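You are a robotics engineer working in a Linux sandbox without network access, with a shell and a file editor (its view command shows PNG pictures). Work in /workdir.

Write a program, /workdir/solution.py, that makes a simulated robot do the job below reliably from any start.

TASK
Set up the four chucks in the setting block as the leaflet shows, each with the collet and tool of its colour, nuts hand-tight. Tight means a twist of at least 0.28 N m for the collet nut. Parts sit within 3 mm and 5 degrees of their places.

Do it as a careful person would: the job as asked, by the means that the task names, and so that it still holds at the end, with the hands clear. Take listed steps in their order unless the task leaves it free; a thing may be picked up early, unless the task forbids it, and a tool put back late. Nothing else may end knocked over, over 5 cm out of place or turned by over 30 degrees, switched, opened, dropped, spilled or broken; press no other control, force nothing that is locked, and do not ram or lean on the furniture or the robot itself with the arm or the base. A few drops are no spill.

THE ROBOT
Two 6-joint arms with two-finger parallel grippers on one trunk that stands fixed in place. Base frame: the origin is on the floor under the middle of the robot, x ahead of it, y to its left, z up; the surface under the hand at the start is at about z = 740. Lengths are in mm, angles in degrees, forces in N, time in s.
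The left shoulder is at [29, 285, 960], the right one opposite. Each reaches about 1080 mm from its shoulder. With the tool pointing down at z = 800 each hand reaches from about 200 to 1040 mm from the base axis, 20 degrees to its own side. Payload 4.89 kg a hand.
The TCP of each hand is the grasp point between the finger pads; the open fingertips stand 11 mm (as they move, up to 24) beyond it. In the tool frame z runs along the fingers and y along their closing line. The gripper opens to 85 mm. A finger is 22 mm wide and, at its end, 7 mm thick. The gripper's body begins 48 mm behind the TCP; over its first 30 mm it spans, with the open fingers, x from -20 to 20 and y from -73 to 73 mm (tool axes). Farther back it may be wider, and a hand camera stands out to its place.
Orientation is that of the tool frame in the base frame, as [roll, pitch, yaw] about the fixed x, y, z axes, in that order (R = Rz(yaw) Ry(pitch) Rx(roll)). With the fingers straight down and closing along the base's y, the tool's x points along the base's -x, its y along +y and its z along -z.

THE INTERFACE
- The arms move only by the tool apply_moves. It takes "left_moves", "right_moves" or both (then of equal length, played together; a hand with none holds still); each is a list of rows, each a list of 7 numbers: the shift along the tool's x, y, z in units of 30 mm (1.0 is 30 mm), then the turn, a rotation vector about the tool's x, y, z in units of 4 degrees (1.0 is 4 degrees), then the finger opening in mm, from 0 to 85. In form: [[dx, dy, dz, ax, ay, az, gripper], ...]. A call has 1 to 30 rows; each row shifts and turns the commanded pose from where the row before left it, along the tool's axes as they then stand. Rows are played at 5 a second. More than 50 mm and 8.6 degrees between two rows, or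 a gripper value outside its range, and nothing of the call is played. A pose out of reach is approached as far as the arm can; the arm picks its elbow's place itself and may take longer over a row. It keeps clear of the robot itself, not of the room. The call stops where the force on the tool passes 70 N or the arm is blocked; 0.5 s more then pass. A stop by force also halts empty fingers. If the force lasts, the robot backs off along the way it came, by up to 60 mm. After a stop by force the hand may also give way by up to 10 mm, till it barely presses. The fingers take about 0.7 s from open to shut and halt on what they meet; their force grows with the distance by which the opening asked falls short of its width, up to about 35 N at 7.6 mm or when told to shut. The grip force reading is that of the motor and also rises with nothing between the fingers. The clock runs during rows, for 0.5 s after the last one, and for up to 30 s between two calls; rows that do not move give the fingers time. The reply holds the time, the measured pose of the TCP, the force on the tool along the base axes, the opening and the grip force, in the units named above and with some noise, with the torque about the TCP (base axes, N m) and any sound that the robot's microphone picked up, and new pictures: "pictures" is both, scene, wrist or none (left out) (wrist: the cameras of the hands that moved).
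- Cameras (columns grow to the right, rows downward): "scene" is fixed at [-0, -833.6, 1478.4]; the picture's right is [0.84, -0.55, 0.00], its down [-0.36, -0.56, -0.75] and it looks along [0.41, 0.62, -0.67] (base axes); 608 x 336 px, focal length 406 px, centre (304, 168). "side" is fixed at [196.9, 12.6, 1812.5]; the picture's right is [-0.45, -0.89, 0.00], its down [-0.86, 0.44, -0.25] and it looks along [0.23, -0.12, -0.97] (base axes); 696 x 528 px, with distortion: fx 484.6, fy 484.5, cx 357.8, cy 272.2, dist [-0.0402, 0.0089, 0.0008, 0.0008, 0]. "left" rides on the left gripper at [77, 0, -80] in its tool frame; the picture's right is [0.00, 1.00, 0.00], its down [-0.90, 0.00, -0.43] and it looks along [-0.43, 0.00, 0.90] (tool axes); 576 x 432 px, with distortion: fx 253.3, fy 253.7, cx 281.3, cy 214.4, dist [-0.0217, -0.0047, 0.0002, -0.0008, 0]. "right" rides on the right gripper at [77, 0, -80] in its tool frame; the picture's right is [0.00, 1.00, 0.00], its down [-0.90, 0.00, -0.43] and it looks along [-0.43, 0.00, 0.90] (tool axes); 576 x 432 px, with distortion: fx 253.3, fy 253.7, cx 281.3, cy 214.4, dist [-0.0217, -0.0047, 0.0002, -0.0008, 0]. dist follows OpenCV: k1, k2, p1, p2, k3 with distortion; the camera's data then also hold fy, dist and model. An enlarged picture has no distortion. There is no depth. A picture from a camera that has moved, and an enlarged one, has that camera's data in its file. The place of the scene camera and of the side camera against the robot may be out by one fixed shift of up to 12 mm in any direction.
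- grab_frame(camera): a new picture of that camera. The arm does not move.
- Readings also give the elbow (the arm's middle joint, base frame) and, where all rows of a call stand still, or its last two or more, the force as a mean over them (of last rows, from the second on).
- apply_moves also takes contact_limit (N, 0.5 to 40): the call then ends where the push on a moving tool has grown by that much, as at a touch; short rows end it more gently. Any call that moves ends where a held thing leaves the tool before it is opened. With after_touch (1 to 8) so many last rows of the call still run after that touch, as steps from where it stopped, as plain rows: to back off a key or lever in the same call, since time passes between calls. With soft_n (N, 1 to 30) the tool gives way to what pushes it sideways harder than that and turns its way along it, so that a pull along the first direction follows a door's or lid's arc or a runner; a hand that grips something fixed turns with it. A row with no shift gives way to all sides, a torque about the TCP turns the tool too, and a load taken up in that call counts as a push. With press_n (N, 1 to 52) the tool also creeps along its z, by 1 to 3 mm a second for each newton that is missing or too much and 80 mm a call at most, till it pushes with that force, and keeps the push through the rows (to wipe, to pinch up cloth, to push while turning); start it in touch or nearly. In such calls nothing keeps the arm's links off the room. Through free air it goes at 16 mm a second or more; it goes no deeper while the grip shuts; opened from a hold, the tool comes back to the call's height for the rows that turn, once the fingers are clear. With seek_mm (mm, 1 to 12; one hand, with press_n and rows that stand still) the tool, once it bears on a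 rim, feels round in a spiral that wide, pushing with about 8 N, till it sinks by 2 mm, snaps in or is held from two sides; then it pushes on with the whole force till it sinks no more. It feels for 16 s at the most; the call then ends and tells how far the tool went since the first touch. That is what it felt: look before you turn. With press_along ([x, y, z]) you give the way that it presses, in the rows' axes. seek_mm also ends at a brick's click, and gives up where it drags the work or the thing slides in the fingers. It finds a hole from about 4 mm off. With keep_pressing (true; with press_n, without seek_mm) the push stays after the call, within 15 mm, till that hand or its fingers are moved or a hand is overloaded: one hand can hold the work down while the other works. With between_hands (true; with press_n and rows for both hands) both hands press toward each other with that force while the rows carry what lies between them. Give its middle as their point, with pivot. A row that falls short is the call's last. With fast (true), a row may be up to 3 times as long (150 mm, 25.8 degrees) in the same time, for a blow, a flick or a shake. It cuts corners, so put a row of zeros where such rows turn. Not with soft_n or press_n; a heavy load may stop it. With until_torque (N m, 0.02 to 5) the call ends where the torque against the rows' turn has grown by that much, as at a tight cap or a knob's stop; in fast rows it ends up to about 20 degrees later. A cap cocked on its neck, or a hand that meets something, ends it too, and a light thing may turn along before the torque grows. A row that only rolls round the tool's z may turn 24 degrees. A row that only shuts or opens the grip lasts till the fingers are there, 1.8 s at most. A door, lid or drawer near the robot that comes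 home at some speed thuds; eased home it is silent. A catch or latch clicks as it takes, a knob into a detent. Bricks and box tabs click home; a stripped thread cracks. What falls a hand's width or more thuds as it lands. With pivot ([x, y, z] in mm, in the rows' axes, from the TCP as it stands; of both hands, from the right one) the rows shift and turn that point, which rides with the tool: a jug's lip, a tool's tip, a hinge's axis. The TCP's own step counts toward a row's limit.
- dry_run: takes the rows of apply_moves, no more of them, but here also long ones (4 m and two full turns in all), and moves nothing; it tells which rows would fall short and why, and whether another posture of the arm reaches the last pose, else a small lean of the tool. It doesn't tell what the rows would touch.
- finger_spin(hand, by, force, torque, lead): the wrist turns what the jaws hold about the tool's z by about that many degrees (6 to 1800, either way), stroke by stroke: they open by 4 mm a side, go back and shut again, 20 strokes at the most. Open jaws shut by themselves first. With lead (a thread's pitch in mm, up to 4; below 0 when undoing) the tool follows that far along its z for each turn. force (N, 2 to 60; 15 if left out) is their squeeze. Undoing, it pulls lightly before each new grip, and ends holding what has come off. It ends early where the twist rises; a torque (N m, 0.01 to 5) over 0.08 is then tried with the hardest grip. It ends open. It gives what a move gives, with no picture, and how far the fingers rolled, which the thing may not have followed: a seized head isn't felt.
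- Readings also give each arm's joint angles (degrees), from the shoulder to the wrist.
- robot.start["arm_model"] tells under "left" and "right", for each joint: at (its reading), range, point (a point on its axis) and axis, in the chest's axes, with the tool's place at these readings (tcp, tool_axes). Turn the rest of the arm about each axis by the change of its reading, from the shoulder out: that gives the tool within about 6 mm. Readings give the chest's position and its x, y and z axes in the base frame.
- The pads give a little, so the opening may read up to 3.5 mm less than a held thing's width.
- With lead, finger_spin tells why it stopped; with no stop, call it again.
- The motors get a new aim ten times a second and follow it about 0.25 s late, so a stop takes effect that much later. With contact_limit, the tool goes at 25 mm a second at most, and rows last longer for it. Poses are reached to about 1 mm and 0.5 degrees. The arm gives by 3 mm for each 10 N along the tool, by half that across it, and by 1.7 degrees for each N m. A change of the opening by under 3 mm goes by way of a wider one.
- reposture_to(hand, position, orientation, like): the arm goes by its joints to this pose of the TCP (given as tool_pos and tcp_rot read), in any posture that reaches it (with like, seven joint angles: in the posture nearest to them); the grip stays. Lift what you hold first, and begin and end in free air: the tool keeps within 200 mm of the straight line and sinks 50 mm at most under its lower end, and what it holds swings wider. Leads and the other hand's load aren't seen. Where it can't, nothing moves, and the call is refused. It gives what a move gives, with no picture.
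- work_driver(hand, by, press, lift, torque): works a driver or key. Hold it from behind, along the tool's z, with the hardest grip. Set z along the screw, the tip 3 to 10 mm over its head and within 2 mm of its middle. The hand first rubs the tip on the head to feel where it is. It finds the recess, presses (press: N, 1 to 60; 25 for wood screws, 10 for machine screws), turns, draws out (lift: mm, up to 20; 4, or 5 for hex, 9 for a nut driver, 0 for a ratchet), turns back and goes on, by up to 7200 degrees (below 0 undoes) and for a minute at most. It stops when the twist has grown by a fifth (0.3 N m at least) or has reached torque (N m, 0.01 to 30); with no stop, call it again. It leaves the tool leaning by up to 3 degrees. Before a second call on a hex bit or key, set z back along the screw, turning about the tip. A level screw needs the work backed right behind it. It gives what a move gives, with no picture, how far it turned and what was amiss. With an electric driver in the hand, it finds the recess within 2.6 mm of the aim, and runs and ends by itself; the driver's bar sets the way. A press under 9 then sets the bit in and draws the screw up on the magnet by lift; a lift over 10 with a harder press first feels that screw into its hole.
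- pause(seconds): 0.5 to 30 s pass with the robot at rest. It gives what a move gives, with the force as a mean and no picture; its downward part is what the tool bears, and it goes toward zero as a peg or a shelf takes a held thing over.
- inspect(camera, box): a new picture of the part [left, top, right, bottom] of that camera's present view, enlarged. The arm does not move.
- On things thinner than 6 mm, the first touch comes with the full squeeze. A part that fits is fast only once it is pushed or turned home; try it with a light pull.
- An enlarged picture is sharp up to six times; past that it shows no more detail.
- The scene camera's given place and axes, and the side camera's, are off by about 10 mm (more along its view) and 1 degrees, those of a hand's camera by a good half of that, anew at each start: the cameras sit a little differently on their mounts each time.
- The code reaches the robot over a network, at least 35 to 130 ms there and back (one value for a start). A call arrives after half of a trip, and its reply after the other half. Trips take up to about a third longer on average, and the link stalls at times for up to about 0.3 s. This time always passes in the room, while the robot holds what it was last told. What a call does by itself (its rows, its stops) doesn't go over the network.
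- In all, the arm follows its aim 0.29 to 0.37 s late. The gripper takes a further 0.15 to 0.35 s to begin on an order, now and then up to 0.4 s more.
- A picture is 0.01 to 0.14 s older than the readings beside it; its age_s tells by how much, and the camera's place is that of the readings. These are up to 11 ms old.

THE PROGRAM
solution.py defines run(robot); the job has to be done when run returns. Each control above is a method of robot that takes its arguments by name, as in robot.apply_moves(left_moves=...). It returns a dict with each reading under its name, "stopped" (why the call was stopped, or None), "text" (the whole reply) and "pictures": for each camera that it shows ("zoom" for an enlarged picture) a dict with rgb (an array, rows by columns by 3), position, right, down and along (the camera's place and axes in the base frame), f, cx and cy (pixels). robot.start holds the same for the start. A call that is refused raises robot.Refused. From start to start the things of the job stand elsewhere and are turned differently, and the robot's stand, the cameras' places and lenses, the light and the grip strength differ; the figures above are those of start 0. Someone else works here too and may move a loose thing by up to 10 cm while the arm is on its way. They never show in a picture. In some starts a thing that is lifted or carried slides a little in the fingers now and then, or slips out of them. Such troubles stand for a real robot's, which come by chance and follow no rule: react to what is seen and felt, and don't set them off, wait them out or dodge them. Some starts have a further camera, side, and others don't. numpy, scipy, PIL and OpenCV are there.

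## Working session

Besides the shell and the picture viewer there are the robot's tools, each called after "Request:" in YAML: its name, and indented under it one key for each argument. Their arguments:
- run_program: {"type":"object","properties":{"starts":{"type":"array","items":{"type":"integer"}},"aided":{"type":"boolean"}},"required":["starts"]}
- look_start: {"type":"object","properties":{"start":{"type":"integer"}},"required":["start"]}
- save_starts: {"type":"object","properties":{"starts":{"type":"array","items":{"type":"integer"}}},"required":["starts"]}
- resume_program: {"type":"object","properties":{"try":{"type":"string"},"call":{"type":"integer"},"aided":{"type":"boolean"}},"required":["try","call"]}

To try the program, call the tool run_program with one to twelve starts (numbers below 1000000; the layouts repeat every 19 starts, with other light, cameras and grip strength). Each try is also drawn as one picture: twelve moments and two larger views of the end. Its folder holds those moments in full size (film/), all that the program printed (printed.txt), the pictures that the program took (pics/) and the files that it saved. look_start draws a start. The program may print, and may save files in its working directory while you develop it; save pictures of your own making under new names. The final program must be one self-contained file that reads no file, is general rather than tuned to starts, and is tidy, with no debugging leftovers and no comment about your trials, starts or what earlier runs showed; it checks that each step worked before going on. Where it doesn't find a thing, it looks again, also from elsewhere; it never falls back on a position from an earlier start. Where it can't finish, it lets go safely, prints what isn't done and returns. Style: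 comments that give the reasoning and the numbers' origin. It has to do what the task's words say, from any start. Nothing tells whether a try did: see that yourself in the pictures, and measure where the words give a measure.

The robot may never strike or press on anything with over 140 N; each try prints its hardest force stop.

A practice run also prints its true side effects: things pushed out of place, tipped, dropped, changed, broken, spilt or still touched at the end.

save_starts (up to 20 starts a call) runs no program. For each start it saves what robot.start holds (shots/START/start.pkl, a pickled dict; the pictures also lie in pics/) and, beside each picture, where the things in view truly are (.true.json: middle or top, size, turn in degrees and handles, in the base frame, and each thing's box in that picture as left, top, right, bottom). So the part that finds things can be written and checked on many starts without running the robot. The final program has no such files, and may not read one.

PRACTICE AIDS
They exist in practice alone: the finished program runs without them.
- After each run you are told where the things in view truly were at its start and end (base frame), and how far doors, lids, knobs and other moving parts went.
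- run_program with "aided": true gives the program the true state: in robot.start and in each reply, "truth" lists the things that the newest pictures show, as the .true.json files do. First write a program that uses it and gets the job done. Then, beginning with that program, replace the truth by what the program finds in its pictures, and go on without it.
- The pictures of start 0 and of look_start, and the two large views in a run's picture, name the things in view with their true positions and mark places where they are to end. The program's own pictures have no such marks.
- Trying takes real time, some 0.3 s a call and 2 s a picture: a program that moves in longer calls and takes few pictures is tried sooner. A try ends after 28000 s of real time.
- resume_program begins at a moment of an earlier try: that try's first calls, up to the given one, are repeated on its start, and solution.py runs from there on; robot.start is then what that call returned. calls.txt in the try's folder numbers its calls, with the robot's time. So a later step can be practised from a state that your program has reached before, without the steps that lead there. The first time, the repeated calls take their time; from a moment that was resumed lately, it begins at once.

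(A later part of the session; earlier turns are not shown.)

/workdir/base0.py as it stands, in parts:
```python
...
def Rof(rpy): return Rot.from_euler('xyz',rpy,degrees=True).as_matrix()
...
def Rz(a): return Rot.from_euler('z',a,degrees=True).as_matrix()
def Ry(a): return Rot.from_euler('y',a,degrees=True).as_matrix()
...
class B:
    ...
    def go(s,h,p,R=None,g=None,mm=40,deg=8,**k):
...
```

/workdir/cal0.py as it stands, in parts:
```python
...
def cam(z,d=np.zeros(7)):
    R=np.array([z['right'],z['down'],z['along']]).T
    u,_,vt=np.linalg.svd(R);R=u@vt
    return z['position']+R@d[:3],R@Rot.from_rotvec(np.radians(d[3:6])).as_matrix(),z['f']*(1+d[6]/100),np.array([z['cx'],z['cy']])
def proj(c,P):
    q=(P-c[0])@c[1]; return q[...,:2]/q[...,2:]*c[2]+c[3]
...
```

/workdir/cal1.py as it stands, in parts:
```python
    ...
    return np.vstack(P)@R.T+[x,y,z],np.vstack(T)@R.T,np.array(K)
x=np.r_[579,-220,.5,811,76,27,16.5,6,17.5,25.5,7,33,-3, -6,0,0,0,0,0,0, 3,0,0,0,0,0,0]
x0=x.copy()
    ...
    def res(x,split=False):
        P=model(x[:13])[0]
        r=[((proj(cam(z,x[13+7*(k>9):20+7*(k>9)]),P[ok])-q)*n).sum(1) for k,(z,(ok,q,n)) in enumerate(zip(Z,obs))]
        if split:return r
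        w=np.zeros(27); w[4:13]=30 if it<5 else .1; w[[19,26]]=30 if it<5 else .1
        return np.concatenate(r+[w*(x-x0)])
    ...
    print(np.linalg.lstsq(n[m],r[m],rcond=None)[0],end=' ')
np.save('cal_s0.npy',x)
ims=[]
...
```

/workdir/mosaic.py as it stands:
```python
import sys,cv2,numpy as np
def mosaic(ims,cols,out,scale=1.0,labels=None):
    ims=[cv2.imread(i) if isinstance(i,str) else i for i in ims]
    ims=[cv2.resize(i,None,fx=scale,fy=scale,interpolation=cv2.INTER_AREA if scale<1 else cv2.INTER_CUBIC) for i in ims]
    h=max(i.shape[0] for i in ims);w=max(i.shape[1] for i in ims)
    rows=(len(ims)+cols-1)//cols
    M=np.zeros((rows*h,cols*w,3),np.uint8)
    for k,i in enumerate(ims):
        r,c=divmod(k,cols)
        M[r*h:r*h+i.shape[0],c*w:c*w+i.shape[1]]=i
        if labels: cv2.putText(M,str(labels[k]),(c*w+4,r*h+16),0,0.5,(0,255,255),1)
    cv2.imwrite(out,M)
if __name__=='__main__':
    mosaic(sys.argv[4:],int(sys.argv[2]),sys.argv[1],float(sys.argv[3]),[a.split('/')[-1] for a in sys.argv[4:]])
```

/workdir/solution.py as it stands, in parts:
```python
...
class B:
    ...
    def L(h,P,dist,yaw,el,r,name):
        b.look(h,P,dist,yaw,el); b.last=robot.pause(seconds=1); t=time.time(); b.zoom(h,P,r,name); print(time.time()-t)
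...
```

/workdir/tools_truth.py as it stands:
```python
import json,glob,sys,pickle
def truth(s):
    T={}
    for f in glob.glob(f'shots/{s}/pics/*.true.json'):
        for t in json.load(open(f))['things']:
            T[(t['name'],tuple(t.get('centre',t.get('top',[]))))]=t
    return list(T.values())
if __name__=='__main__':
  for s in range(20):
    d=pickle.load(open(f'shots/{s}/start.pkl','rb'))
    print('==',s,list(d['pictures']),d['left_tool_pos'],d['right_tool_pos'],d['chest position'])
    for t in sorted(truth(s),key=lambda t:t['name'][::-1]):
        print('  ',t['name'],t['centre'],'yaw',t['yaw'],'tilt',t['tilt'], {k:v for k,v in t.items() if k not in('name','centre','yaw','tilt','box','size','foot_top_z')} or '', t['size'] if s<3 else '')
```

View /workdir/v/a.png

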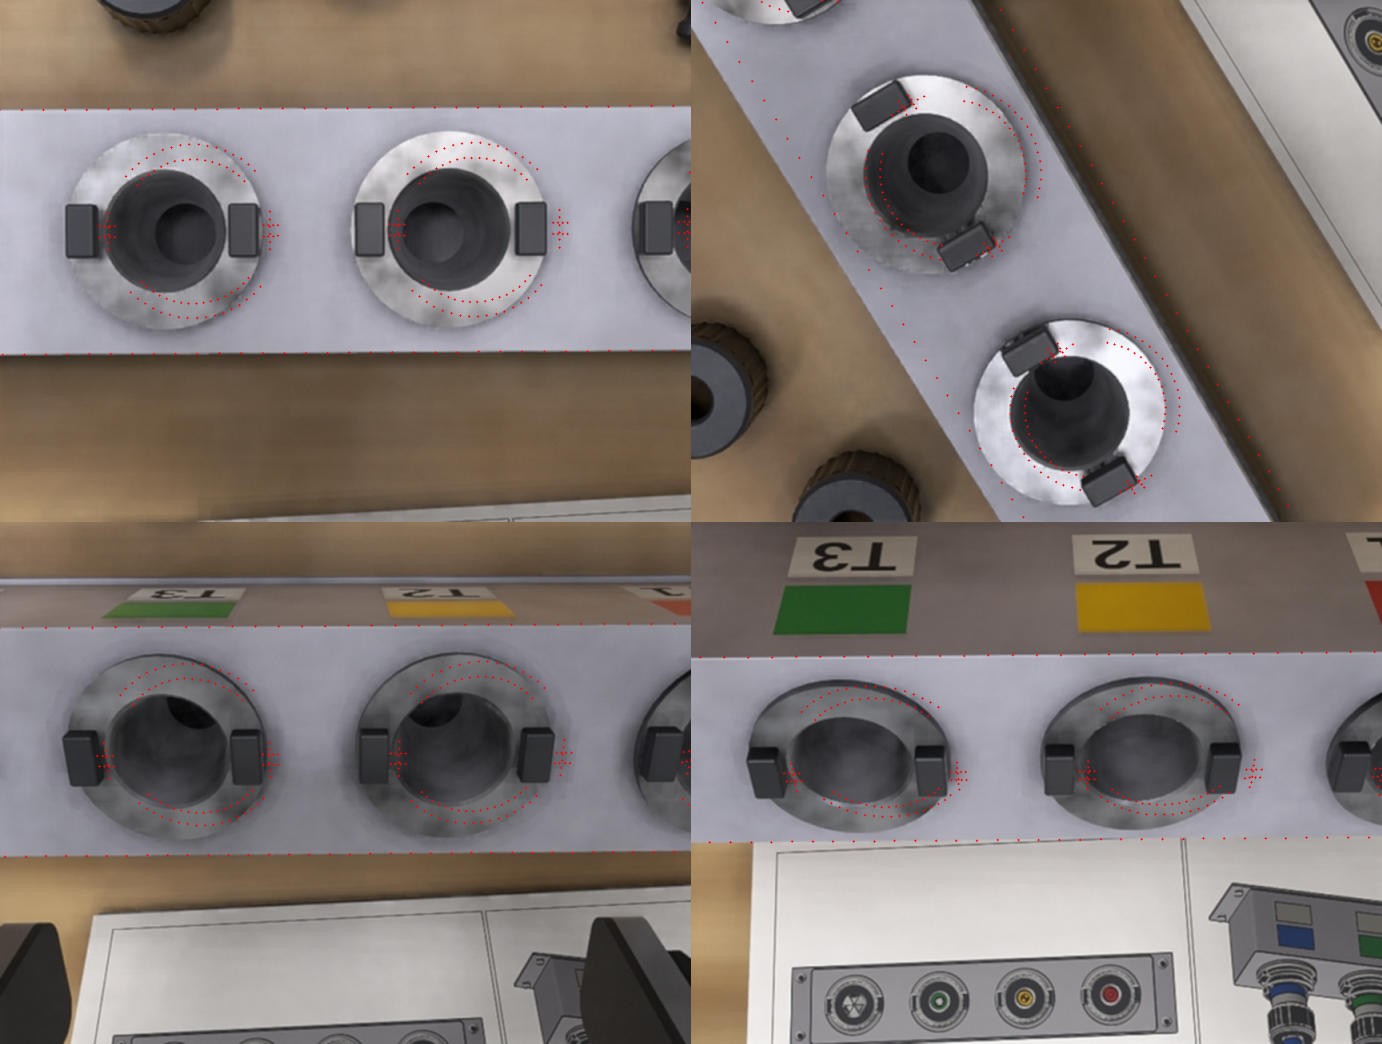

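```bash
cd /workdir; sed -i 's/-6,0,0,0,0,0,0, 3,0,0,0,0,0,0\]/5,0,0,0,0,0,0, -4,-5,0,0,0,0,0]/' cal1.py; python3 cal1.py
```

```text
[ 580.64 -220.76    0.79  811.92   78.65   27.17   16.96    5.51   18.22   25.95    7.32   34.19   -3.23]
[ 1.96  1.64 -4.29  0.34  0.72 -0.31 -0.92]
[-1.76 -7.67 -1.45 -0.22 -0.3  -0.76 -0.58]
[0.23, 0.31, 0.36, 0.47, 0.32, 0.9, 0.36, 0.5, 0.5, 0.27, 0.27, 0.59, 0.35, 0.35, 0.34, 0.27, 0.38, 0.59, 0.45, 0.3]
[-0.2   0.09] [-0.08  0.39] [-0.27 -0.45] [-0.64  0.21] [ 0.31 -0.13] [ 0.87 -0.31] [ 0.16 -0.39] [0.17 0.49] [0.01 0.29] [-0.07 -0.19] [0.44 0.2 ] [-0.37 -0.53] [-0.06  0.05] [ 0.28 -0.28] [0.4  0.24] [-0.17 -0.01] [ 0.14 -0.45] [ 0.07 -0.47] [-0.24 -0.09] [-0.19  0.16] 
```

```bash
cd /workdir; sed -i 's/w\[\[19,26\]\]=30 if it<5 else .1/w[[19,26]]=3000/' cal1.py; python3 cal1.py | head -3; cat > prof0.py <<'E'
from cal0 import *
x=np.load('cal_s0.npy'); D={'r':x[13:20],'l':x[20:]}
def rect(f,h,P,W,H,s):
    z=pickle.load(open(f,'rb')); c=cam(z,D[h])
    d=np.array(P)-c[0]; e=np.array([d[1],-d[0],0]);e/=np.linalg.norm(e)
    Zz,U=np.meshgrid(np.arange(H,-5,-1/s),np.arange(-W,W,1/s),indexing='ij')
    uv=proj(c,np.array(P)+U[...,None]*e+Zz[...,None]*[0,0,1]).astype('f4')
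    im=cv2.remap(z['rgb'][:,:,::-1],uv[...,0],uv[...,1],cv2.INTER_CUBIC)
    im=(255*(im/255.)**.6).astype('u1')
    for k in range(0,H,5):
        r=int((H-k)*s); im[r,::4]=(0,255,0); cv2.putText(im,str(k),(0,r),0,.35,(0,0,0))
    for k in range(-W,W,5): im[::4,int((k+W)*s)]=(0,255,0)
    return im
a=rect('runs/003_start0/chuck_20b.pkl','l',[418,207,740],30,120,8)
b=rect('runs/003_start0/chuck_35d.pkl','l',[418,207,740],30,120,8)
c=rect('runs/004_start0/tools_a.pkl','r',[499,-353.6,740],15,120,8)
d=rect('runs/004_start0/tools_h.pkl','r',[490,-558,740],15,120,8)
cv2.imwrite('v/a.png',np.hstack([a,b,c,d]))
E
python3 prof0.py
```

```text
[ 580.67 -220.71    0.79  811.9    78.56   27.13   16.93    5.5    18.21   25.91    7.31   34.14   -3.22]
[ 1.84  1.71 -6.53  0.35  0.74 -0.31 -0.  ]
[-1.78 -7.62 -2.7  -0.21 -0.29 -0.76 -0.  ]
```

View /workdir/v/a.png

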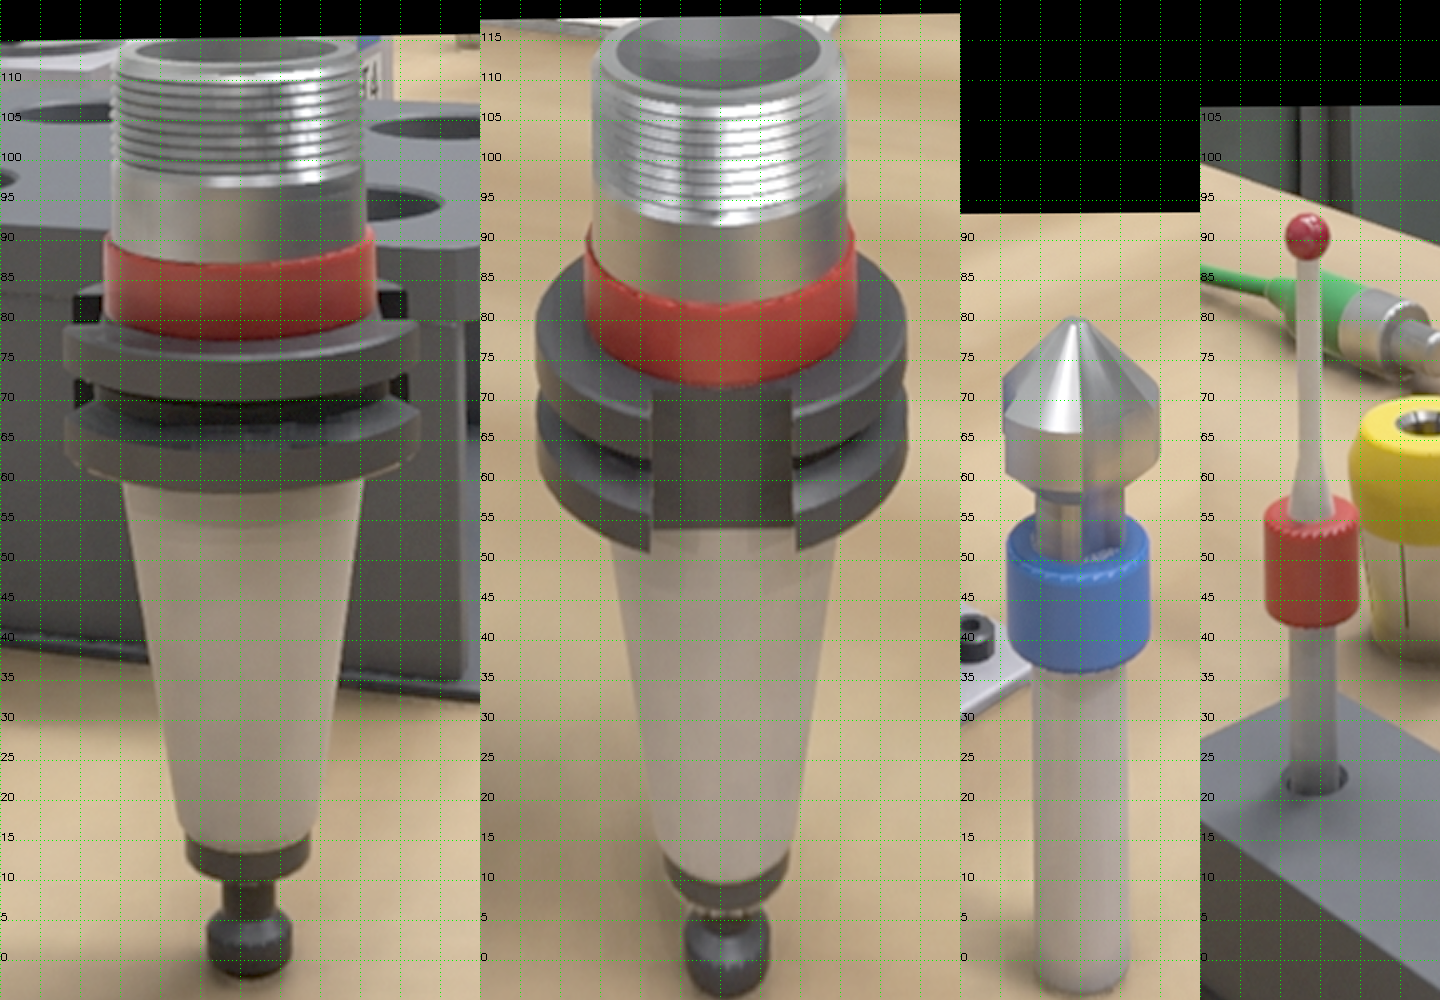

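```bash
cd /workdir; cat > t1.py <<'E'
import pickle,numpy as np,cv2
from base0 import *
from tools_truth import truth
from mosaic import mosaic
np.set_printoptions(precision=2,suppress=True,linewidth=170)
rel={}
ims=[]
for s in range(20):
    d=pickle.load(open(f'shots/{s}/start.pkl','rb'))
    o=[]
    for h in('left','right'):
        p=d['pictures'][h];R=Rof(d[h+'_tcp_rot'])
        o+=[R.T@(p['position']-d[h+'_tool_pos']),R.T@p['along'],p['f'],p['rgb'].shape[:2]]
    print(s,*o,p.get('dist'),p.get('model'))
    ims.append(d['pictures']['right' if s%2 else 'left']['rgb'][::-1,::-1,::-1].copy())
    T=truth(s); ref=np.array([t['centre'] for t in T if 'drill' in t['name']][0])+[90,296,0]
    for t in T: rel.setdefault(t['name'].split()[-1],[]).append(np.array(t['centre'])-ref)
for k,v in rel.items(): print(k,np.min(v,0)[:2],np.max(v,0)[:2])
mosaic(ims,5,'v/a.png',.55)
E
python3 t1.py
```

```text
0 [ 76.7  -0.1 -79.8] [-0.43  0.    0.9 ] 253.3 (432, 576) [ 75.9   -0.14 -79.4 ] [-0.43  0.    0.9 ] 253.3 (432, 576) [-0.02 -0.    0.   -0.    0.  ] radial
1 [ 77.1   0.  -79.7] [-0.43 -0.    0.9 ] 253.3 (432, 576) [ 78.1   0.3 -79.7] [-0.43 -0.    0.9 ] 253.3 (432, 576) [-0.02 -0.    0.   -0.    0.  ] radial
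2 [ 77.1    0.17 -80.  ] [-0.43  0.    0.9 ] 253.3 (432, 576) [ 76.6    0.97 -79.3 ] [-0.43  0.    0.9 ] 253.3 (432, 576) [-0.02 -0.    0.   -0.    0.  ] radial
3 [ 77.2   0.2 -79.6] [-0.43  0.    0.9 ] 253.3 (432, 576) [ 77.6   1.2 -79.5] [-0.43  0.    0.9 ] 253.3 (432, 576) [-0.02 -0.    0.   -0.    0.  ] radial
4 [ 76.8  -0.2 -80. ] [-0.43 -0.    0.9 ] 253.3 (432, 576) [ 77.5  -0.5 -79.5] [-0.43 -0.    0.9 ] 253.3 (432, 576) [-0.02 -0.    0.   -0.    0.  ] radial
5 [ 76.8   0.4 -79.8] [-0.43  0.    0.9 ] 253.3 (432, 576) [ 75.8  -0.5 -79.3] [-0.43  0.    0.9 ] 253.3 (432, 576) [-0.02 -0.    0.   -0.    0.  ] radial
6 [ 76.8  -0.  -79.9] [-0.43 -0.    0.9 ] 253.3 (432, 576) [ 78.2    0.16 -79.5 ] [-0.43 -0.    0.9 ] 253.3 (432, 576) [-0.02 -0.    0.   -0.    0.  ] radial
7 [ 76.7   0.  -79.8] [-0.43 -0.    0.9 ] 253.3 (432, 576) [ 76.5  -1.2 -79.4] [-0.43 -0.    0.9 ] 253.3 (432, 576) [-0.02 -0.    0.   -0.    0.  ] radial
8 [ 76.9  -0.  -80. ] [-0.43 -0.    0.9 ] 253.3 (432, 576) [ 75.7  -0.2 -79.4] [-0.43 -0.    0.9 ] 253.3 (432, 576) [-0.02 -0.    0.   -0.    0.  ] radial
9 [ 77.1   0.1 -79.8] [-0.43 -0.    0.9 ] 253.3 (432, 576) [ 78.3   -0.54 -79.2 ] [-0.43  0.    0.9 ] 253.3 (432, 576) [-0.02 -0.    0.   -0.    0.  ] radial
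10 [ 76.7  -0.2 -79.8] [-0.43  0.    0.9 ] 253.3 (432, 576) [ 74.7  -1.1 -75.6] [-0.43  0.    0.9 ] 253.3 (432, 576) [-0.02 -0.    0.   -0.    0.  ] radial
11 [ 77.   -0.1 -79.7] [-0.43 -0.    0.9 ] 253.3 (432, 576) [ 76.8  -0.7 -79.3] [-0.43 -0.    0.9 ] 253.3 (432, 576) [-0.02 -0.    0.   -0.    0.  ] radial
12 [ 76.9   0.3 -80. ] [-0.43 -0.    0.9 ] 253.3 (432, 576) [ 75.6   0.6 -79.3] [-0.43 -0.    0.9 ] 253.3 (432, 576) [-0.02 -0.    0.   -0.    0.  ] radial
13 [ 77.1   0.1 -79.8] [-0.43 -0.    0.9 ] 253.3 (432, 576) [ 78.   -0.1 -79.5] [-0.43 -0.    0.9 ] 253.3 (432, 576) [-0.02 -0.    0.   -0.    0.  ] radial
14 [ 76.9  -0.1 -79.9] [-0.43  0.    0.9 ] 253.3 (432, 576) [ 75.7  -0.  -79.2] [-0.43  0.    0.9 ] 253.3 (432, 576) [-0.02 -0.    0.   -0.    0.  ] radial
15 [ 77.1   0.1 -79.9] [-0.43 -0.    0.9 ] 253.3 (432, 576) [ 77.7   1.2 -79.5] [-0.43  0.    0.9 ] 253.3 (432, 576) [-0.02 -0.    0.   -0.    0.  ] radial
16 [ 76.9  -0.1 -79.7] [-0.43 -0.    0.9 ] 253.3 (432, 576) [ 77.   -1.1 -79.5] [-0.43 -0.    0.9 ] 253.3 (432, 576) [-0.02 -0.    0.   -0.    0.  ] radial
17 [ 77.    0.1 -80.1] [-0.43 -0.    0.9 ] 253.3 (432, 576) [ 77.7   0.1 -79.6] [-0.43  0.    0.9 ] 253.3 (432, 576) [-0.02 -0.    0.   -0.    0.  ] radial
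18 [ 76.9   0.2 -80. ] [-0.43  0.    0.9 ] 253.3 (432, 576) [ 75.7   0.1 -79.6] [-0.43 -0.    0.9 ] 253.3 (432, 576) [-0.02 -0.    0.   -0.    0.  ] radial
19 [ 76.7   0.2 -79.6] [-0.43  0.    0.9 ] 253.3 (432, 576) [ 75.4   0.5 -79.1] [-0.43  0.    0.9 ] 253.3 (432, 576) [-0.02 -0.    0.   -0.    0.  ] radial
chuck [-244.  -68.] [ 78. 467.]
collet [-259. -422.] [106. 138.]
stylus [ -90. -338.] [ -90. -338.]
drill [ -90. -296.] [ -90. -296.]
reamer [ -90. -212.] [ -90. -212.]
countersink [-249. -397.] [113.  32.]
nut [-247. -399.] [139. 431.]
```

View /workdir/v/a.png

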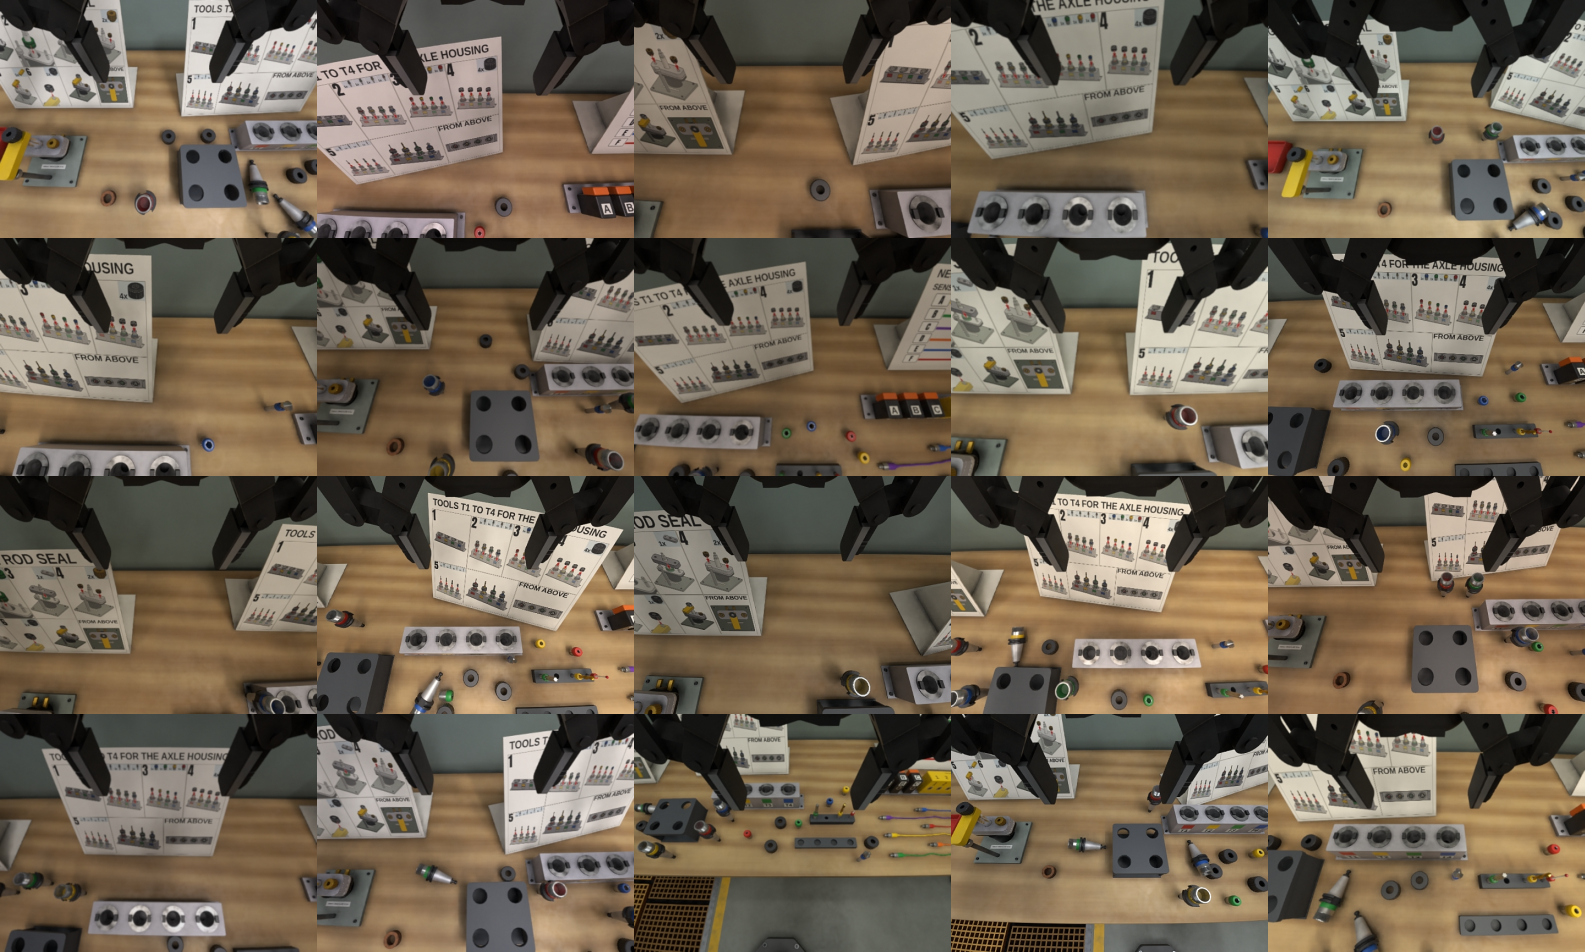

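```bash
mkdir -p /workdir/src /workdir/dev; cd /workdir; cat > src/10_base.py <<'E'
import cv2
import numpy as np
from scipy import ndimage
from scipy.optimize import least_squares, linear_sum_assignment
from scipy.spatial.transform import Rotation

TABLE = 740.0                       # height of the bench, from the task
X, Y, Z = np.eye(3)
DOWN = np.diag([-1.0, 1.0, -1.0])   # tool axes with the fingers straight down
COLOURS = ("red", "yellow", "green", "blue")    # T1 to T4 on the leaflet


class Trouble(Exception):
    """A step did not work as meant; the caller looks again and retries."""


# ---------------------------------------------------------------- geometry

def norm(v):
    return np.linalg.norm(v, axis=-1)


def unit(v):
    v = np.asarray(v, float)
    return v / np.maximum(norm(v), 1e-9)[..., None]


def turn(vector):
    """Rotation matrix of a rotation vector given in degrees."""
    return Rotation.from_rotvec(vector, degrees=True).as_matrix()


def turn_vector(matrix):
    return Rotation.from_matrix(matrix).as_rotvec(degrees=True)


def angle(a, b):
    return float(np.degrees(np.arctan2(norm(np.cross(a, b)), np.dot(a, b))))


def swing(a, b):
    """The smallest rotation that takes direction a to direction b."""
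    across = np.cross(a, b)
    return turn((unit(across) if norm(across) > 1e-9 else X) * angle(a, b))


def heading(degrees):
    a = np.radians(degrees)
    return np.stack([np.cos(a), np.sin(a), 0 * a], axis=-1)


def bearing(v):
    return float(np.degrees(np.arctan2(v[1], v[0])))


def wrap(degrees, period=360.0):
    return (degrees + period / 2) % period - period / 2


def ramp(value, zero, one):
    """A soft threshold: 0 at `zero`, 1 at `one`."""
    return np.clip((value - zero) / (one - zero), 0, 1)


class Pose:
    """A frame: its origin p, and its axes as the columns of R."""

    def __init__(self, p=(0, 0, 0), R=np.eye(3)):
        self.p, self.R = np.array(p, float), np.array(R, float)

    def __matmul__(self, other):
        return Pose(self.p + self.R @ other.p, self.R @ other.R)

    @property
    def axis(self):
        return self.R[:, 2]

    def inverse(self):
        return Pose(-self.p @ self.R, self.R.T)

    def outward(self, points):
        return np.asarray(points, float) @ self.R.T + self.p

    def inward(self, points):
        return (np.asarray(points, float) - self.p) @ self.R

    def shifted(self, by):
        return Pose(self.p + by, self.R)

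    def at_height(self, z):
        return Pose([self.p[0], self.p[1], z], self.R)

    def turned(self, matrix, about):
        return Pose(about + matrix @ (self.p - about), matrix @ self.R)
E
cat > dev/rec.py <<'E'


# ---- development recorder (not part of the final program)
import pickle as _pk, time as _time
class Recorder:
    def __init__(s, robot):
        s._r = robot; s.Refused = robot.Refused; s.start = robot.start; s.n = 0
        s._f = open('log.pkl', 'wb'); s._put('start', {}, robot.start); s.t0 = _time.time()
    def _put(s, name, kw, out):
        o = {k: v for k, v in out.items() if k != 'pictures'}
        o['pictures'] = {c: {k: v for k, v in p.items() if k != 'rgb'} for c, p in out.get('pictures', {}).items()}
        o['wall'] = _time.time(); o['cpu'] = _time.process_time()
        _pk.dump((s.n, name, kw, o), s._f); s._f.flush()
    def note(s, tag, **data):
        _pk.dump((s.n, 'note', tag, data), s._f); s._f.flush()
    def __getattr__(s, name):
        def call(**kw):
            out = getattr(s._r, name)(**kw); s.n += 1; s._put(name, kw, out)
            return out
        return call
E
cat base0.py dev/rec.py > solution.py; cat >> solution.py <<'E'
def run(robot):
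    robot=Recorder(robot)
    b=B(robot)
    for h,y in (('right',-300),('left',300)):
        o=robot.grab_frame(camera=h)
        for p,R in (([550,y,1100],DOWN),([750,y,1100],DOWN),([450,y,1050],DOWN),([450,y,1050],Rz(90)@DOWN),([450,y*1.5,1050],Ry(25)@DOWN),([500,y*1.8,1100],DOWN)):
            b.go(h,p,R,pictures='wrist')
            b.last=robot.apply_moves(**{h+'_moves':[[0,0,0,0,0,0,85]]*2},pictures='wrist')
        for g in (60,42,20,0,85):
            b.last=robot.apply_moves(**{h+'_moves':[[0,0,0,0,0,0,g]]*2},pictures='wrist')
            robot.inspect(camera=h,box=[180,200,380,350])
    print(o['text'],list(o))
E
cat > dev/logs.py <<'E'
import pickle,glob,cv2,numpy as np,json
np.set_printoptions(precision=2,suppress=True,linewidth=190)
def folder(r): return glob.glob('/workdir/runs/%03d_*'%r)[0] if isinstance(r,int) else r
def load(r):
    f=open(folder(r)+'/log.pkl','rb');L=[]
    while True:
        try:L.append(pickle.load(f))
        except EOFError:break
    return L
E
```

```text
(no output)
```

Request:
run_program:
  starts: [10,0,6]

```text
start 10: the program ran to its end; ended at 58 s after 46 calls; force stops 0; side effects: none; picture: runs/005_start10/film.png
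truly, at the start (base frame, mm): red-ringed chuck middle [256.0, 206.0, 797.0], turned -102.0 degrees; red collet middle [284.0, -483.0, 757.0], turned -13.0 degrees; red-collared touch stylus middle [390.0, -458.0, 788.0], turned -90.0 degrees; yellow-ringed chuck middle [249.0, 135.0, 797.0], turned -119.0 degrees; yellow collet middle [582.0, -360.0, 757.0], turned -152.0 degrees; yellow-collared twist drill middle [390.0, -416.0, 793.0], turned -90.0 degrees; green-ringed chuck middle [313.0, -150.0, 797.0], turned -87.0 degrees; green collet middle [448.0, -459.0, 757.0], turned 178.0 degrees; green-collared reamer middle [390.0, -332.0, 791.0], turned -90.0 degrees; blue-ringed chuck middle [487.0, 54.0, 800.0], turned -121.0 degrees; blue collet middle [231.0, -153.0, 757.0], turned 1.0 degrees; blue-collared countersink middle [236.0, -311.0, 780.0], turned -53.0 degrees; collet nut middle [380.0, -22.0, 752.0], turned -93.0 degrees; collet nut middle [305.0, -215.0, 752.0], turned 163.0 degrees; collet nut middle [304.0, -44.0, 752.0], turned 51.0 degrees; collet nut middle [391.0, -230.0, 752.0], turned 100.0 degrees
truly, at the end (base frame, mm): red-ringed chuck middle [256.0, 206.0, 797.0], turned -102.0 degrees; red collet middle [284.0, -483.0, 757.0], turned -13.0 degrees; red-collared touch stylus middle [390.0, -458.0, 788.0], turned -90.0 degrees; yellow-ringed chuck middle [249.0, 135.0, 797.0], turned -119.0 degrees; yellow collet middle [582.0, -360.0, 757.0], turned -152.0 degrees; yellow-collared twist drill middle [390.0, -416.0, 793.0], turned -90.0 degrees; green-ringed chuck middle [313.0, -150.0, 797.0], turned -87.0 degrees; green collet middle [448.0, -459.0, 757.0], turned 178.0 degrees; green-collared reamer middle [390.0, -332.0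, 791.0], turned -90.0 degrees; blue-ringed chuck middle [487.0, 54.0, 800.0], turned -121.0 degrees; blue collet middle [231.0, -153.0, 757.0], turned 1.0 degrees; blue-collared countersink middle [236.0, -311.0, 780.0], turned -53.0 degrees; collet nut middle [380.0, -22.0, 752.0], turned -93.0 degrees; collet nut middle [305.0, -215.0, 752.0], turned 163.0 degrees; collet nut middle [304.0, -44.0, 752.0], turned 51.0 degrees; collet nut middle [391.0, -230.0, 752.0], turned 100.0 degrees
go right [ 550 -300 1100] err [-0.8 -0.1 -0.2] [ 0.1 -0.1 -0.1] t 1.4 F [0.4, 0.0, -0.8] M [-0.01, 0.01, 0.0] o 85.2 0.1
go right [ 750 -300 1100] err [ 1.3 -0.2  0.7] [ 0.   0.1 -0. ] t 4.4 F [0.2, 0.4, 1.1] M [0.0, 0.0, 0.0] o 85.2 0.1
go right [ 450 -300 1050] err [ 0.  -0.7  1.8] [-0.  -0.2 -0.1] t 7.8 F [-0.6, 0.2, 0.6] M [-0.01, -0.03, 0.03] o 85.2 0.0
go right [ 450 -300 1050] err [-0.7 -0.5  0.2] [0.1 0.1 0.2] t 12.0 F [-1.1, 0.3, 0.7] M [0.03, 0.0, 0.01] o 85.2 0.2
go right [ 450. -450. 1050.] err [0.9 0.6 0.4] [-0.09 -0.1   0.14] t 16.1 F [0.3, 1.0, 0.6] M [0.02, -0.01, 0.01] o 85.2 0.1
go right [ 500. -540. 1100.] err [ 0.3  0.2 -0.1] [-0.2  0.2  0. ] t 18.9 F [-0.1, -1.0, -0.3] M [-0.01, 0.01, -0.01] o 85.2 0.1
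go left [ 550  300 1100] err [-0.5 -0.1 -0.6] [-0.1 -0.2 -0. ] t 30.4 F [0.0, 0.0, -1.2] M [-0.02, 0.03, -0.02] o 85.1 0.1
go left [ 750  300 1100] err [ 0.  -0.6  1. ] [ 0.   0.1 -0.1] t 33.5 F [0.6, -0.3, -0.5] M [0.0, 0.01, 0.02] o 85.1 0.1
go left [ 450  300 1050] err [ 1.3  0.7 -0.2] [ 0.  -0.1 -0. ] t 37.0 F [-0.5, -0.1, 0.2] M [-0.02, -0.01, 0.0] o 85.1 0.0
go left [ 450  300 1050] err [ 0.5  0.1 -0.4] [-0.   0.1  0.4] t 41.3 F [-0.1, 0.2, -0.6] M [0.0, -0.02, 0.0] o 85.1 0.1
go left [ 450.  450. 1050.] err [ 0.  -0.3 -0.4] [-0.45 -0.2  -0.09] t 45.4 F [-0.1, 0.0, 0.4] M [-0.01, -0.02, -0.01] o 85.1 0.1
go left [ 500.  540. 1100.] err [-0.1  0.5 -0.7] [ 0.4  0.2 -0. ] t 48.0 F [0.5, 0.0, -0.1] M [-0.02, 0.0, 0.02] o 85.1 0.0
taken ['stopped', 'text', 'taken', 'pictures']

start 0: the program ran to its end; ended at 57 s after 46 calls; force stops 0; side effects: none; picture: runs/005_start0/film.png
truly, at the start (base frame, mm): red-ringed chuck middle [418.0, 207.0, 797.0], turned -162.0 degrees; red collet middle [566.0, -613.0, 757.0], turned -141.0 degrees; red-collared touch stylus middle [490.0, -558.0, 788.0], turned -90.0 degrees; yellow-ringed chuck middle [336.0, -86.0, 797.0], turned 100.0 degrees; yellow collet middle [424.0, -606.0, 757.0], turned -65.0 degrees; yellow-collared twist drill middle [490.0, -516.0, 793.0], turned -90.0 degrees; green-ringed chuck middle [462.0, -82.0, 760.0], turned -89.0 degrees; green collet middle [321.0, -152.0, 751.0], turned -88.0 degrees; green-collared reamer middle [490.0, -432.0, 791.0], turned -90.0 degrees; blue-ringed chuck middle [379.0, -163.0, 760.0], turned -65.0 degrees; blue collet middle [337.0, -295.0, 757.0], turned -77.0 degrees; blue-collared countersink middle [499.0, -354.0, 780.0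], turned 18.0 degrees; collet nut middle [585.0, 151.0, 752.0], turned -78.0 degrees; collet nut middle [491.0, -272.0, 752.0], turned -174.0 degrees; collet nut middle [588.0, 29.0, 752.0], turned 103.0 degrees; collet nut middle [470.0, -206.0, 752.0], turned -82.0 degrees
truly, at the end (base frame, mm): red-ringed chuck middle [418.0, 207.0, 797.0], turned -162.0 degrees; red collet middle [566.0, -613.0, 757.0], turned -141.0 degrees; red-collared touch stylus middle [490.0, -558.0, 788.0], turned -90.0 degrees; yellow-ringed chuck middle [336.0, -86.0, 797.0], turned 100.0 degrees; yellow collet middle [424.0, -606.0, 757.0], turned -65.0 degrees; yellow-collared twist drill middle [490.0, -516.0, 793.0], turned -90.0 degrees; green-ringed chuck middle [462.0, -82.0, 760.0], turned -89.0 degrees; green collet middle [321.0, -152.0, 751.0], turned -88.0 degrees; green-collared reamer middle [490.0, -432.0, 791.0], turned -90.0 degrees; blue-ringed chuck middle [379.0, -163.0, 760.0], turned -65.0 degrees; blue collet middle [337.0, -295.0, 757.0], turned -77.0 degrees; blue-collared countersink middle [499.0, -354.0, 780.0], turned 18.0 degrees; collet nut middle [585.0, 151.0, 752.0], turned -78.0 degrees; collet nut middle [491.0, -272.0, 752.0], turned -174.0 degrees; collet nut middle [588.0, 29.0, 752.0], turned 103.0 degrees; collet nut middle [470.0, -206.0, 752.0], turned -82.0 degrees
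go right [ 550 -300 1100] err [ 1.3 -1.2  0.5] [-0.2 -0.1 -0. ] t 1.7 F [0.0, 0.7, -0.5] M [-0.02, -0.02, -0.01] o 85.0 0.1
go right [ 750 -300 1100] err [0.7 2.2 1.2] [-0.1  0.1  0. ] t 4.5 F [0.5, 0.0, -0.5] M [-0.02, 0.01, -0.01] o 85.0 0.1
go right [ 450 -300 1050] err [-3.1  0.1 -1.9] [ 0.3 -0.1  0. ] t 8.0 F [0.2, 1.5, 0.4] M [-0.04, -0.02, 0.0] o 85.0 0.1
go right [ 450 -300 1050] err [ 0.  -0.1  0.9] [ 0.1 -0.  -0.1] t 12.2 F [0.5, 0.3, 0.6] M [0.01, 0.03, -0.01] o 85.0 0.2
go right [ 450. -450. 1050.] err [-0.1  0.6  1. ] [-0.09 -0.4  -0.06] t 16.4 F [0.1, 0.2, -0.5] M [0.02, 0.01, -0.01] o 85.0 0.1
go right [ 500. -540. 1100.] err [-1.4 -0.5 -3. ] [ 0.   0.2 -0. ] t 19.0 F [0.1, 0.1, 0.8] M [0.0, 0.01, 0.03] o 85.0 0.1
go left [ 550  300 1100] err [-0.9 -1.6  1.2] [-0.2  0.  -0.1] t 30.3 F [-0.3, -0.2, -0.1] M [-0.04, -0.04, 0.02] o 85.2 0.1
go left [ 750  300 1100] err [ 2.2  0.3 -1.6] [ 0.   0.1 -0.1] t 33.4 F [0.0, -0.2, 0.9] M [-0.01, 0.01, 0.0] o 85.2 0.0
go left [ 450  300 1050] err [-2.3  0.1  1. ] [ 0.  -0.2 -0. ] t 36.8 F [-0.2, -0.2, -0.5] M [0.03, -0.01, 0.0] o 85.2 0.0
go left [ 450  300 1050] err [ 1.5  1.  -0.8] [-0.   0.1  0.2] t 41.0 F [0.4, 0.3, -0.2] M [0.0, -0.03, -0.03] o 85.2 0.1
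go left [ 450.  450. 1050.] err [ 0.   0.7 -0.1] [-0.09  0.   -0.06] t 45.2 F [0.1, -0.2, -0.7] M [0.01, 0.02, 0.0] o 85.2 0.1
go left [ 500.  540. 1100.] err [-1.3  0.7  1.1] [ 0.  -0.1 -0. ] t 47.8 F [0.0, 0.2, -0.2] M [-0.02, -0.02, -0.01] o 85.2 0.1
taken ['stopped', 'text', 'taken', 'pictures']

start 6: the program ran to its end; ended at 58 s after 46 calls; force stops 0; side effects: none; picture: runs/005_start6/film.png
truly, at the start (base frame, mm): red-ringed chuck middle [411.0, -134.0, 797.0], turned -34.0 degrees; red collet middle [352.0, -425.0, 757.0], turned 12.0 degrees; red-collared touch stylus middle [490.0, -558.0, 788.0], turned -90.0 degrees; yellow-ringed chuck middle [395.0, 175.0, 797.0], turned 22.0 degrees; yellow collet middle [339.0, -377.0, 757.0], turned -102.0 degrees; yellow-collared twist drill middle [490.0, -516.0, 793.0], turned -90.0 degrees; green-ringed chuck middle [513.0, -249.0, 797.0], turned -73.0 degrees; green collet middle [336.0, -234.0, 757.0], turned -6.0 degrees; green-collared reamer middle [490.0, -432.0, 791.0], turned -90.0 degrees; blue-ringed chuck middle [555.0, 211.0, 797.0], turned 134.0 degrees; blue collet middle [686.0, -533.0, 757.0], turned -178.0 degrees; blue-collared countersink middle [503.0, -188.0, 780.0], turned -11.0 degrees; collet nut middle [354.0, 34.0, 752.0], turned -1.0 degrees; collet nut middle [719.0, 84.0, 752.0], turned -11.0 degrees; collet nut middle [613.0, -20.0, 752.0], turned 100.0 degrees; collet nut middle [454.0, -346.0, 752.0], turned 84.0 degrees
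truly, at the end (base frame, mm): red-ringed chuck middle [411.0, -134.0, 797.0], turned -34.0 degrees; red collet middle [352.0, -425.0, 757.0], turned 12.0 degrees; red-collared touch stylus middle [490.0, -558.0, 788.0], turned -90.0 degrees; yellow-ringed chuck middle [395.0, 175.0, 797.0], turned 22.0 degrees; yellow collet middle [339.0, -377.0, 757.0], turned -102.0 degrees; yellow-collared twist drill middle [490.0, -516.0, 793.0], turned -90.0 degrees; green-ringed chuck middle [513.0, -249.0, 797.0], turned -73.0 degrees; green collet middle [336.0, -234.0, 757.0], turned -6.0 degrees; green-collared reamer middle [490.0, -432.0, 791.0], turned -90.0 degrees; blue-ringed chuck middle [555.0, 211.0, 797.0], turned 134.0 degrees; blue collet middle [686.0, -533.0, 757.0], turned -178.0 degrees; blue-collared countersink middle [503.0, -188.0, 780.0], turned -11.0 degrees; collet nut middle [354.0, 34.0, 752.0], turned -1.0 degrees; collet nut middle [719.0, 84.0, 752.0], turned -11.0 degrees; collet nut middle [613.0, -20.0, 752.0], turned 100.0 degrees; collet nut middle [454.0, -346.0, 752.0], turned 84.0 degrees
go right [ 550 -300 1100] err [ 0.  -0.4  0.2] [-0.2 -0.2 -0.1] t 1.9 F [0.4, 0.5, 0.8] M [0.01, -0.01, 0.0] o 85.2 0.1
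go right [ 750 -300 1100] err [ 0.6  1.3 -0.1] [-0.1  0.1  0. ] t 4.7 F [-0.5, -0.3, 0.7] M [0.0, 0.03, 0.0] o 85.2 0.0
go right [ 450 -300 1050] err [ 0.3  0.7 -0.6] [ 0.3 -0.1 -0.1] t 8.1 F [-0.9, -0.3, -0.5] M [0.01, 0.03, -0.02] o 85.2 0.0
go right [ 450 -300 1050] err [-0.6 -0.4 -0.6] [-0.1 -0.4  0.1] t 12.3 F [0.2, -1.2, -0.9] M [-0.03, -0.01, -0.01] o 85.2 0.0
go right [ 450. -450. 1050.] err [-0.2 -0.2  0. ] [ 0.18  0.2  -0.08] t 16.5 F [0.6, -0.1, 0.4] M [0.01, 0.01, -0.02] o 85.2 0.1
go right [ 500. -540. 1100.] err [-0.1 -1.3  1.3] [-0.2 -0.1 -0. ] t 19.1 F [0.2, -0.1, 0.4] M [0.04, -0.03, 0.0] o 85.2 0.1
go left [ 550  300 1100] err [-1.   0.5  0.9] [-0.2  0.  -0.1] t 31.1 F [-0.6, 0.2, 0.9] M [0.01, -0.02, -0.03] o 85.3 0.0
go left [ 750  300 1100] err [1.3 0.5 0.4] [ 0.   0.1 -0.1] t 34.1 F [-0.6, 0.1, 0.5] M [-0.02, 0.02, 0.0] o 85.3 0.0
go left [ 450  300 1050] err [ 0.8 -1.1  0.6] [ 0.  -0.2  0. ] t 37.5 F [0.0, 0.5, 0.6] M [-0.04, -0.03, -0.05] o 85.3 0.0
go left [ 450  300 1050] err [-0.2  0.1 -1. ] [-0.   0.1  0.2] t 41.7 F [0.0, -1.1, -0.7] M [-0.03, -0.03, 0.02] o 85.3 0.0
go left [ 450.  450. 1050.] err [-0.9  0.7  0.4] [-0.18  0.1   0.18] t 45.9 F [0.2, 0.3, -0.1] M [0.02, -0.01, -0.02] o 85.3 0.0
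go left [ 500.  540. 1100.] err [ 0.5 -0.1 -0.3] [-0.  -0.1 -0.1] t 48.6 F [-0.1, -0.3, -0.4] M [0.02, 0.0, 0.03] o 85.3 0.1
taken ['stopped', 'text', 'taken', 'pictures']
```

```bash
cd /workdir; ls runs; cat > t1.py <<'E'
import sys;sys.path.insert(0,'dev')
from logs import *
from base0 import *
for r in sorted(glob.glob('runs/*'))[3:]:
    L=load(r);print(r,L[0][3]['wall']%1e4,L[-1][3]['wall']%1e4)
    if 'start6' in r: continue
    for n,name,kw,o in L:
        for h in ('left','right'):
            if h in o['pictures'] and h+'_tcp_rot' in o and (n%2==1 or n==0):
                p=o['pictures'][h];R=Rof(o[h+'_tcp_rot'])
                print(n,h,o[h+'_tool_pos'],R.T@(p['position']-o[h+'_tool_pos']),o[h+'_opening'])
E
python3 t1.py
```

```text
002_start0
003_start0
004_start0
005_start0
005_start10
005_start6
runs/005_start0 7048.471510887146 7131.571722745895
0 left [532.7, 174.3, 1082.5] [ 76.7  -0.1 -79.8] 85.2
0 right [674.8, -378.1, 1045.5] [ 75.9   -0.14 -79.4 ] 85.0
3 right [551.6, -301.4, 1100.4] [ 75.9   -0.24 -78.9 ] 85.0
5 right [750.5, -298.0, 1100.7] [ 75.9   -0.24 -79.3 ] 85.0
7 right [447.4, -299.8, 1048.2] [ 75.54  -0.22 -79.17] 85.0
9 right [450.0, -300.1, 1050.9] [ 77.36  -1.07 -79.14] 85.0
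11 right [449.7, -449.3, 1050.9] [ 75.43  -0.58 -79.96] 85.0
13 right [499.1, -540.5, 1097.0] [ 75.74  -0.24 -79.67] 85.0
25 left [549.1, 298.4, 1101.2] [ 76.5    0.19 -79.8 ] 85.2
27 left [752.2, 300.3, 1098.4] [ 76.54  -0.13 -79.97] 85.2
29 left [447.7, 300.1, 1051.0] [ 76.62  -0.1  -80.07] 85.2
31 left [451.5, 301.0, 1049.2] [ 77.    -0.39 -79.8 ] 85.2
33 left [450.0, 450.7, 1049.9] [ 76.87   0.1  -79.9 ] 85.2
35 left [498.7, 540.7, 1101.1] [ 76.66   0.1  -79.83] 85.2
37 left [498.8, 540.7, 1100.9] [ 76.86   0.28 -79.83] 60.1
39 left [498.8, 540.7, 1100.9] [ 76.86   0.28 -79.83] 42.4
41 left [498.8, 540.7, 1100.9] [ 76.86   0.28 -79.83] 20.4
43 left [498.8, 540.7, 1100.9] [ 76.86   0.28 -79.83] 0.1
45 left [498.2, 541.1, 1100.9] [ 76.76   0.28 -79.83] 85.3
runs/005_start10 7049.435662508011 7133.110123634338
0 left [645.6, 277.5, 1103.0] [ 76.7  -0.2 -79.8] 85.1
0 right [564.5, -239.9, 1009.6] [ 74.7  -1.1 -75.6] 85.2
3 right [549.4, -299.9, 1099.5] [ 74.9   -1.23 -75.7 ] 85.2
5 right [751.0, -300.4, 1099.9] [ 74.9  -1.  -75.5] 85.2
7 right [449.9, -300.6, 1051.7] [ 74.7  -1.1 -75.3] 85.2
9 right [449.3, -300.6, 1050.2] [ 75.87  -0.37 -75.53] 85.2
11 right [450.9, -449.4, 1050.1] [ 74.67  -1.04 -75.59] 85.2
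13 right [500.2, -539.4, 1100.0] [ 75.06  -1.2  -75.53] 85.2
25 left [549.5, 299.9, 1099.4] [ 76.82   0.06 -79.87] 85.1
27 left [750.0, 299.4, 1101.0] [ 76.84   0.27 -79.77] 85.1
29 left [451.3, 300.7, 1049.8] [ 77.06   0.4  -79.63] 85.1
31 left [450.5, 300.1, 1049.6] [ 77.2   -0.02 -79.7 ] 85.1
33 left [450.0, 449.7, 1049.6] [ 76.83   0.01 -79.73] 85.1
35 left [499.9, 540.5, 1099.3] [ 76.88  -0.04 -79.83] 85.1
37 left [499.7, 540.1, 1099.0] [ 76.78  -0.   -79.84] 60.4
39 left [499.7, 540.1, 1099.0] [ 76.78  -0.   -79.84] 42.4
41 left [499.7, 540.1, 1099.0] [ 76.78  -0.   -79.84] 20.5
43 left [499.7, 540.1, 1099.0] [ 76.78  -0.   -79.84] 0.1
45 left [499.7, 540.1, 1099.0] [ 76.78  -0.   -79.84] 84.8
runs/005_start6 7042.061137199402 7127.402153491974
```

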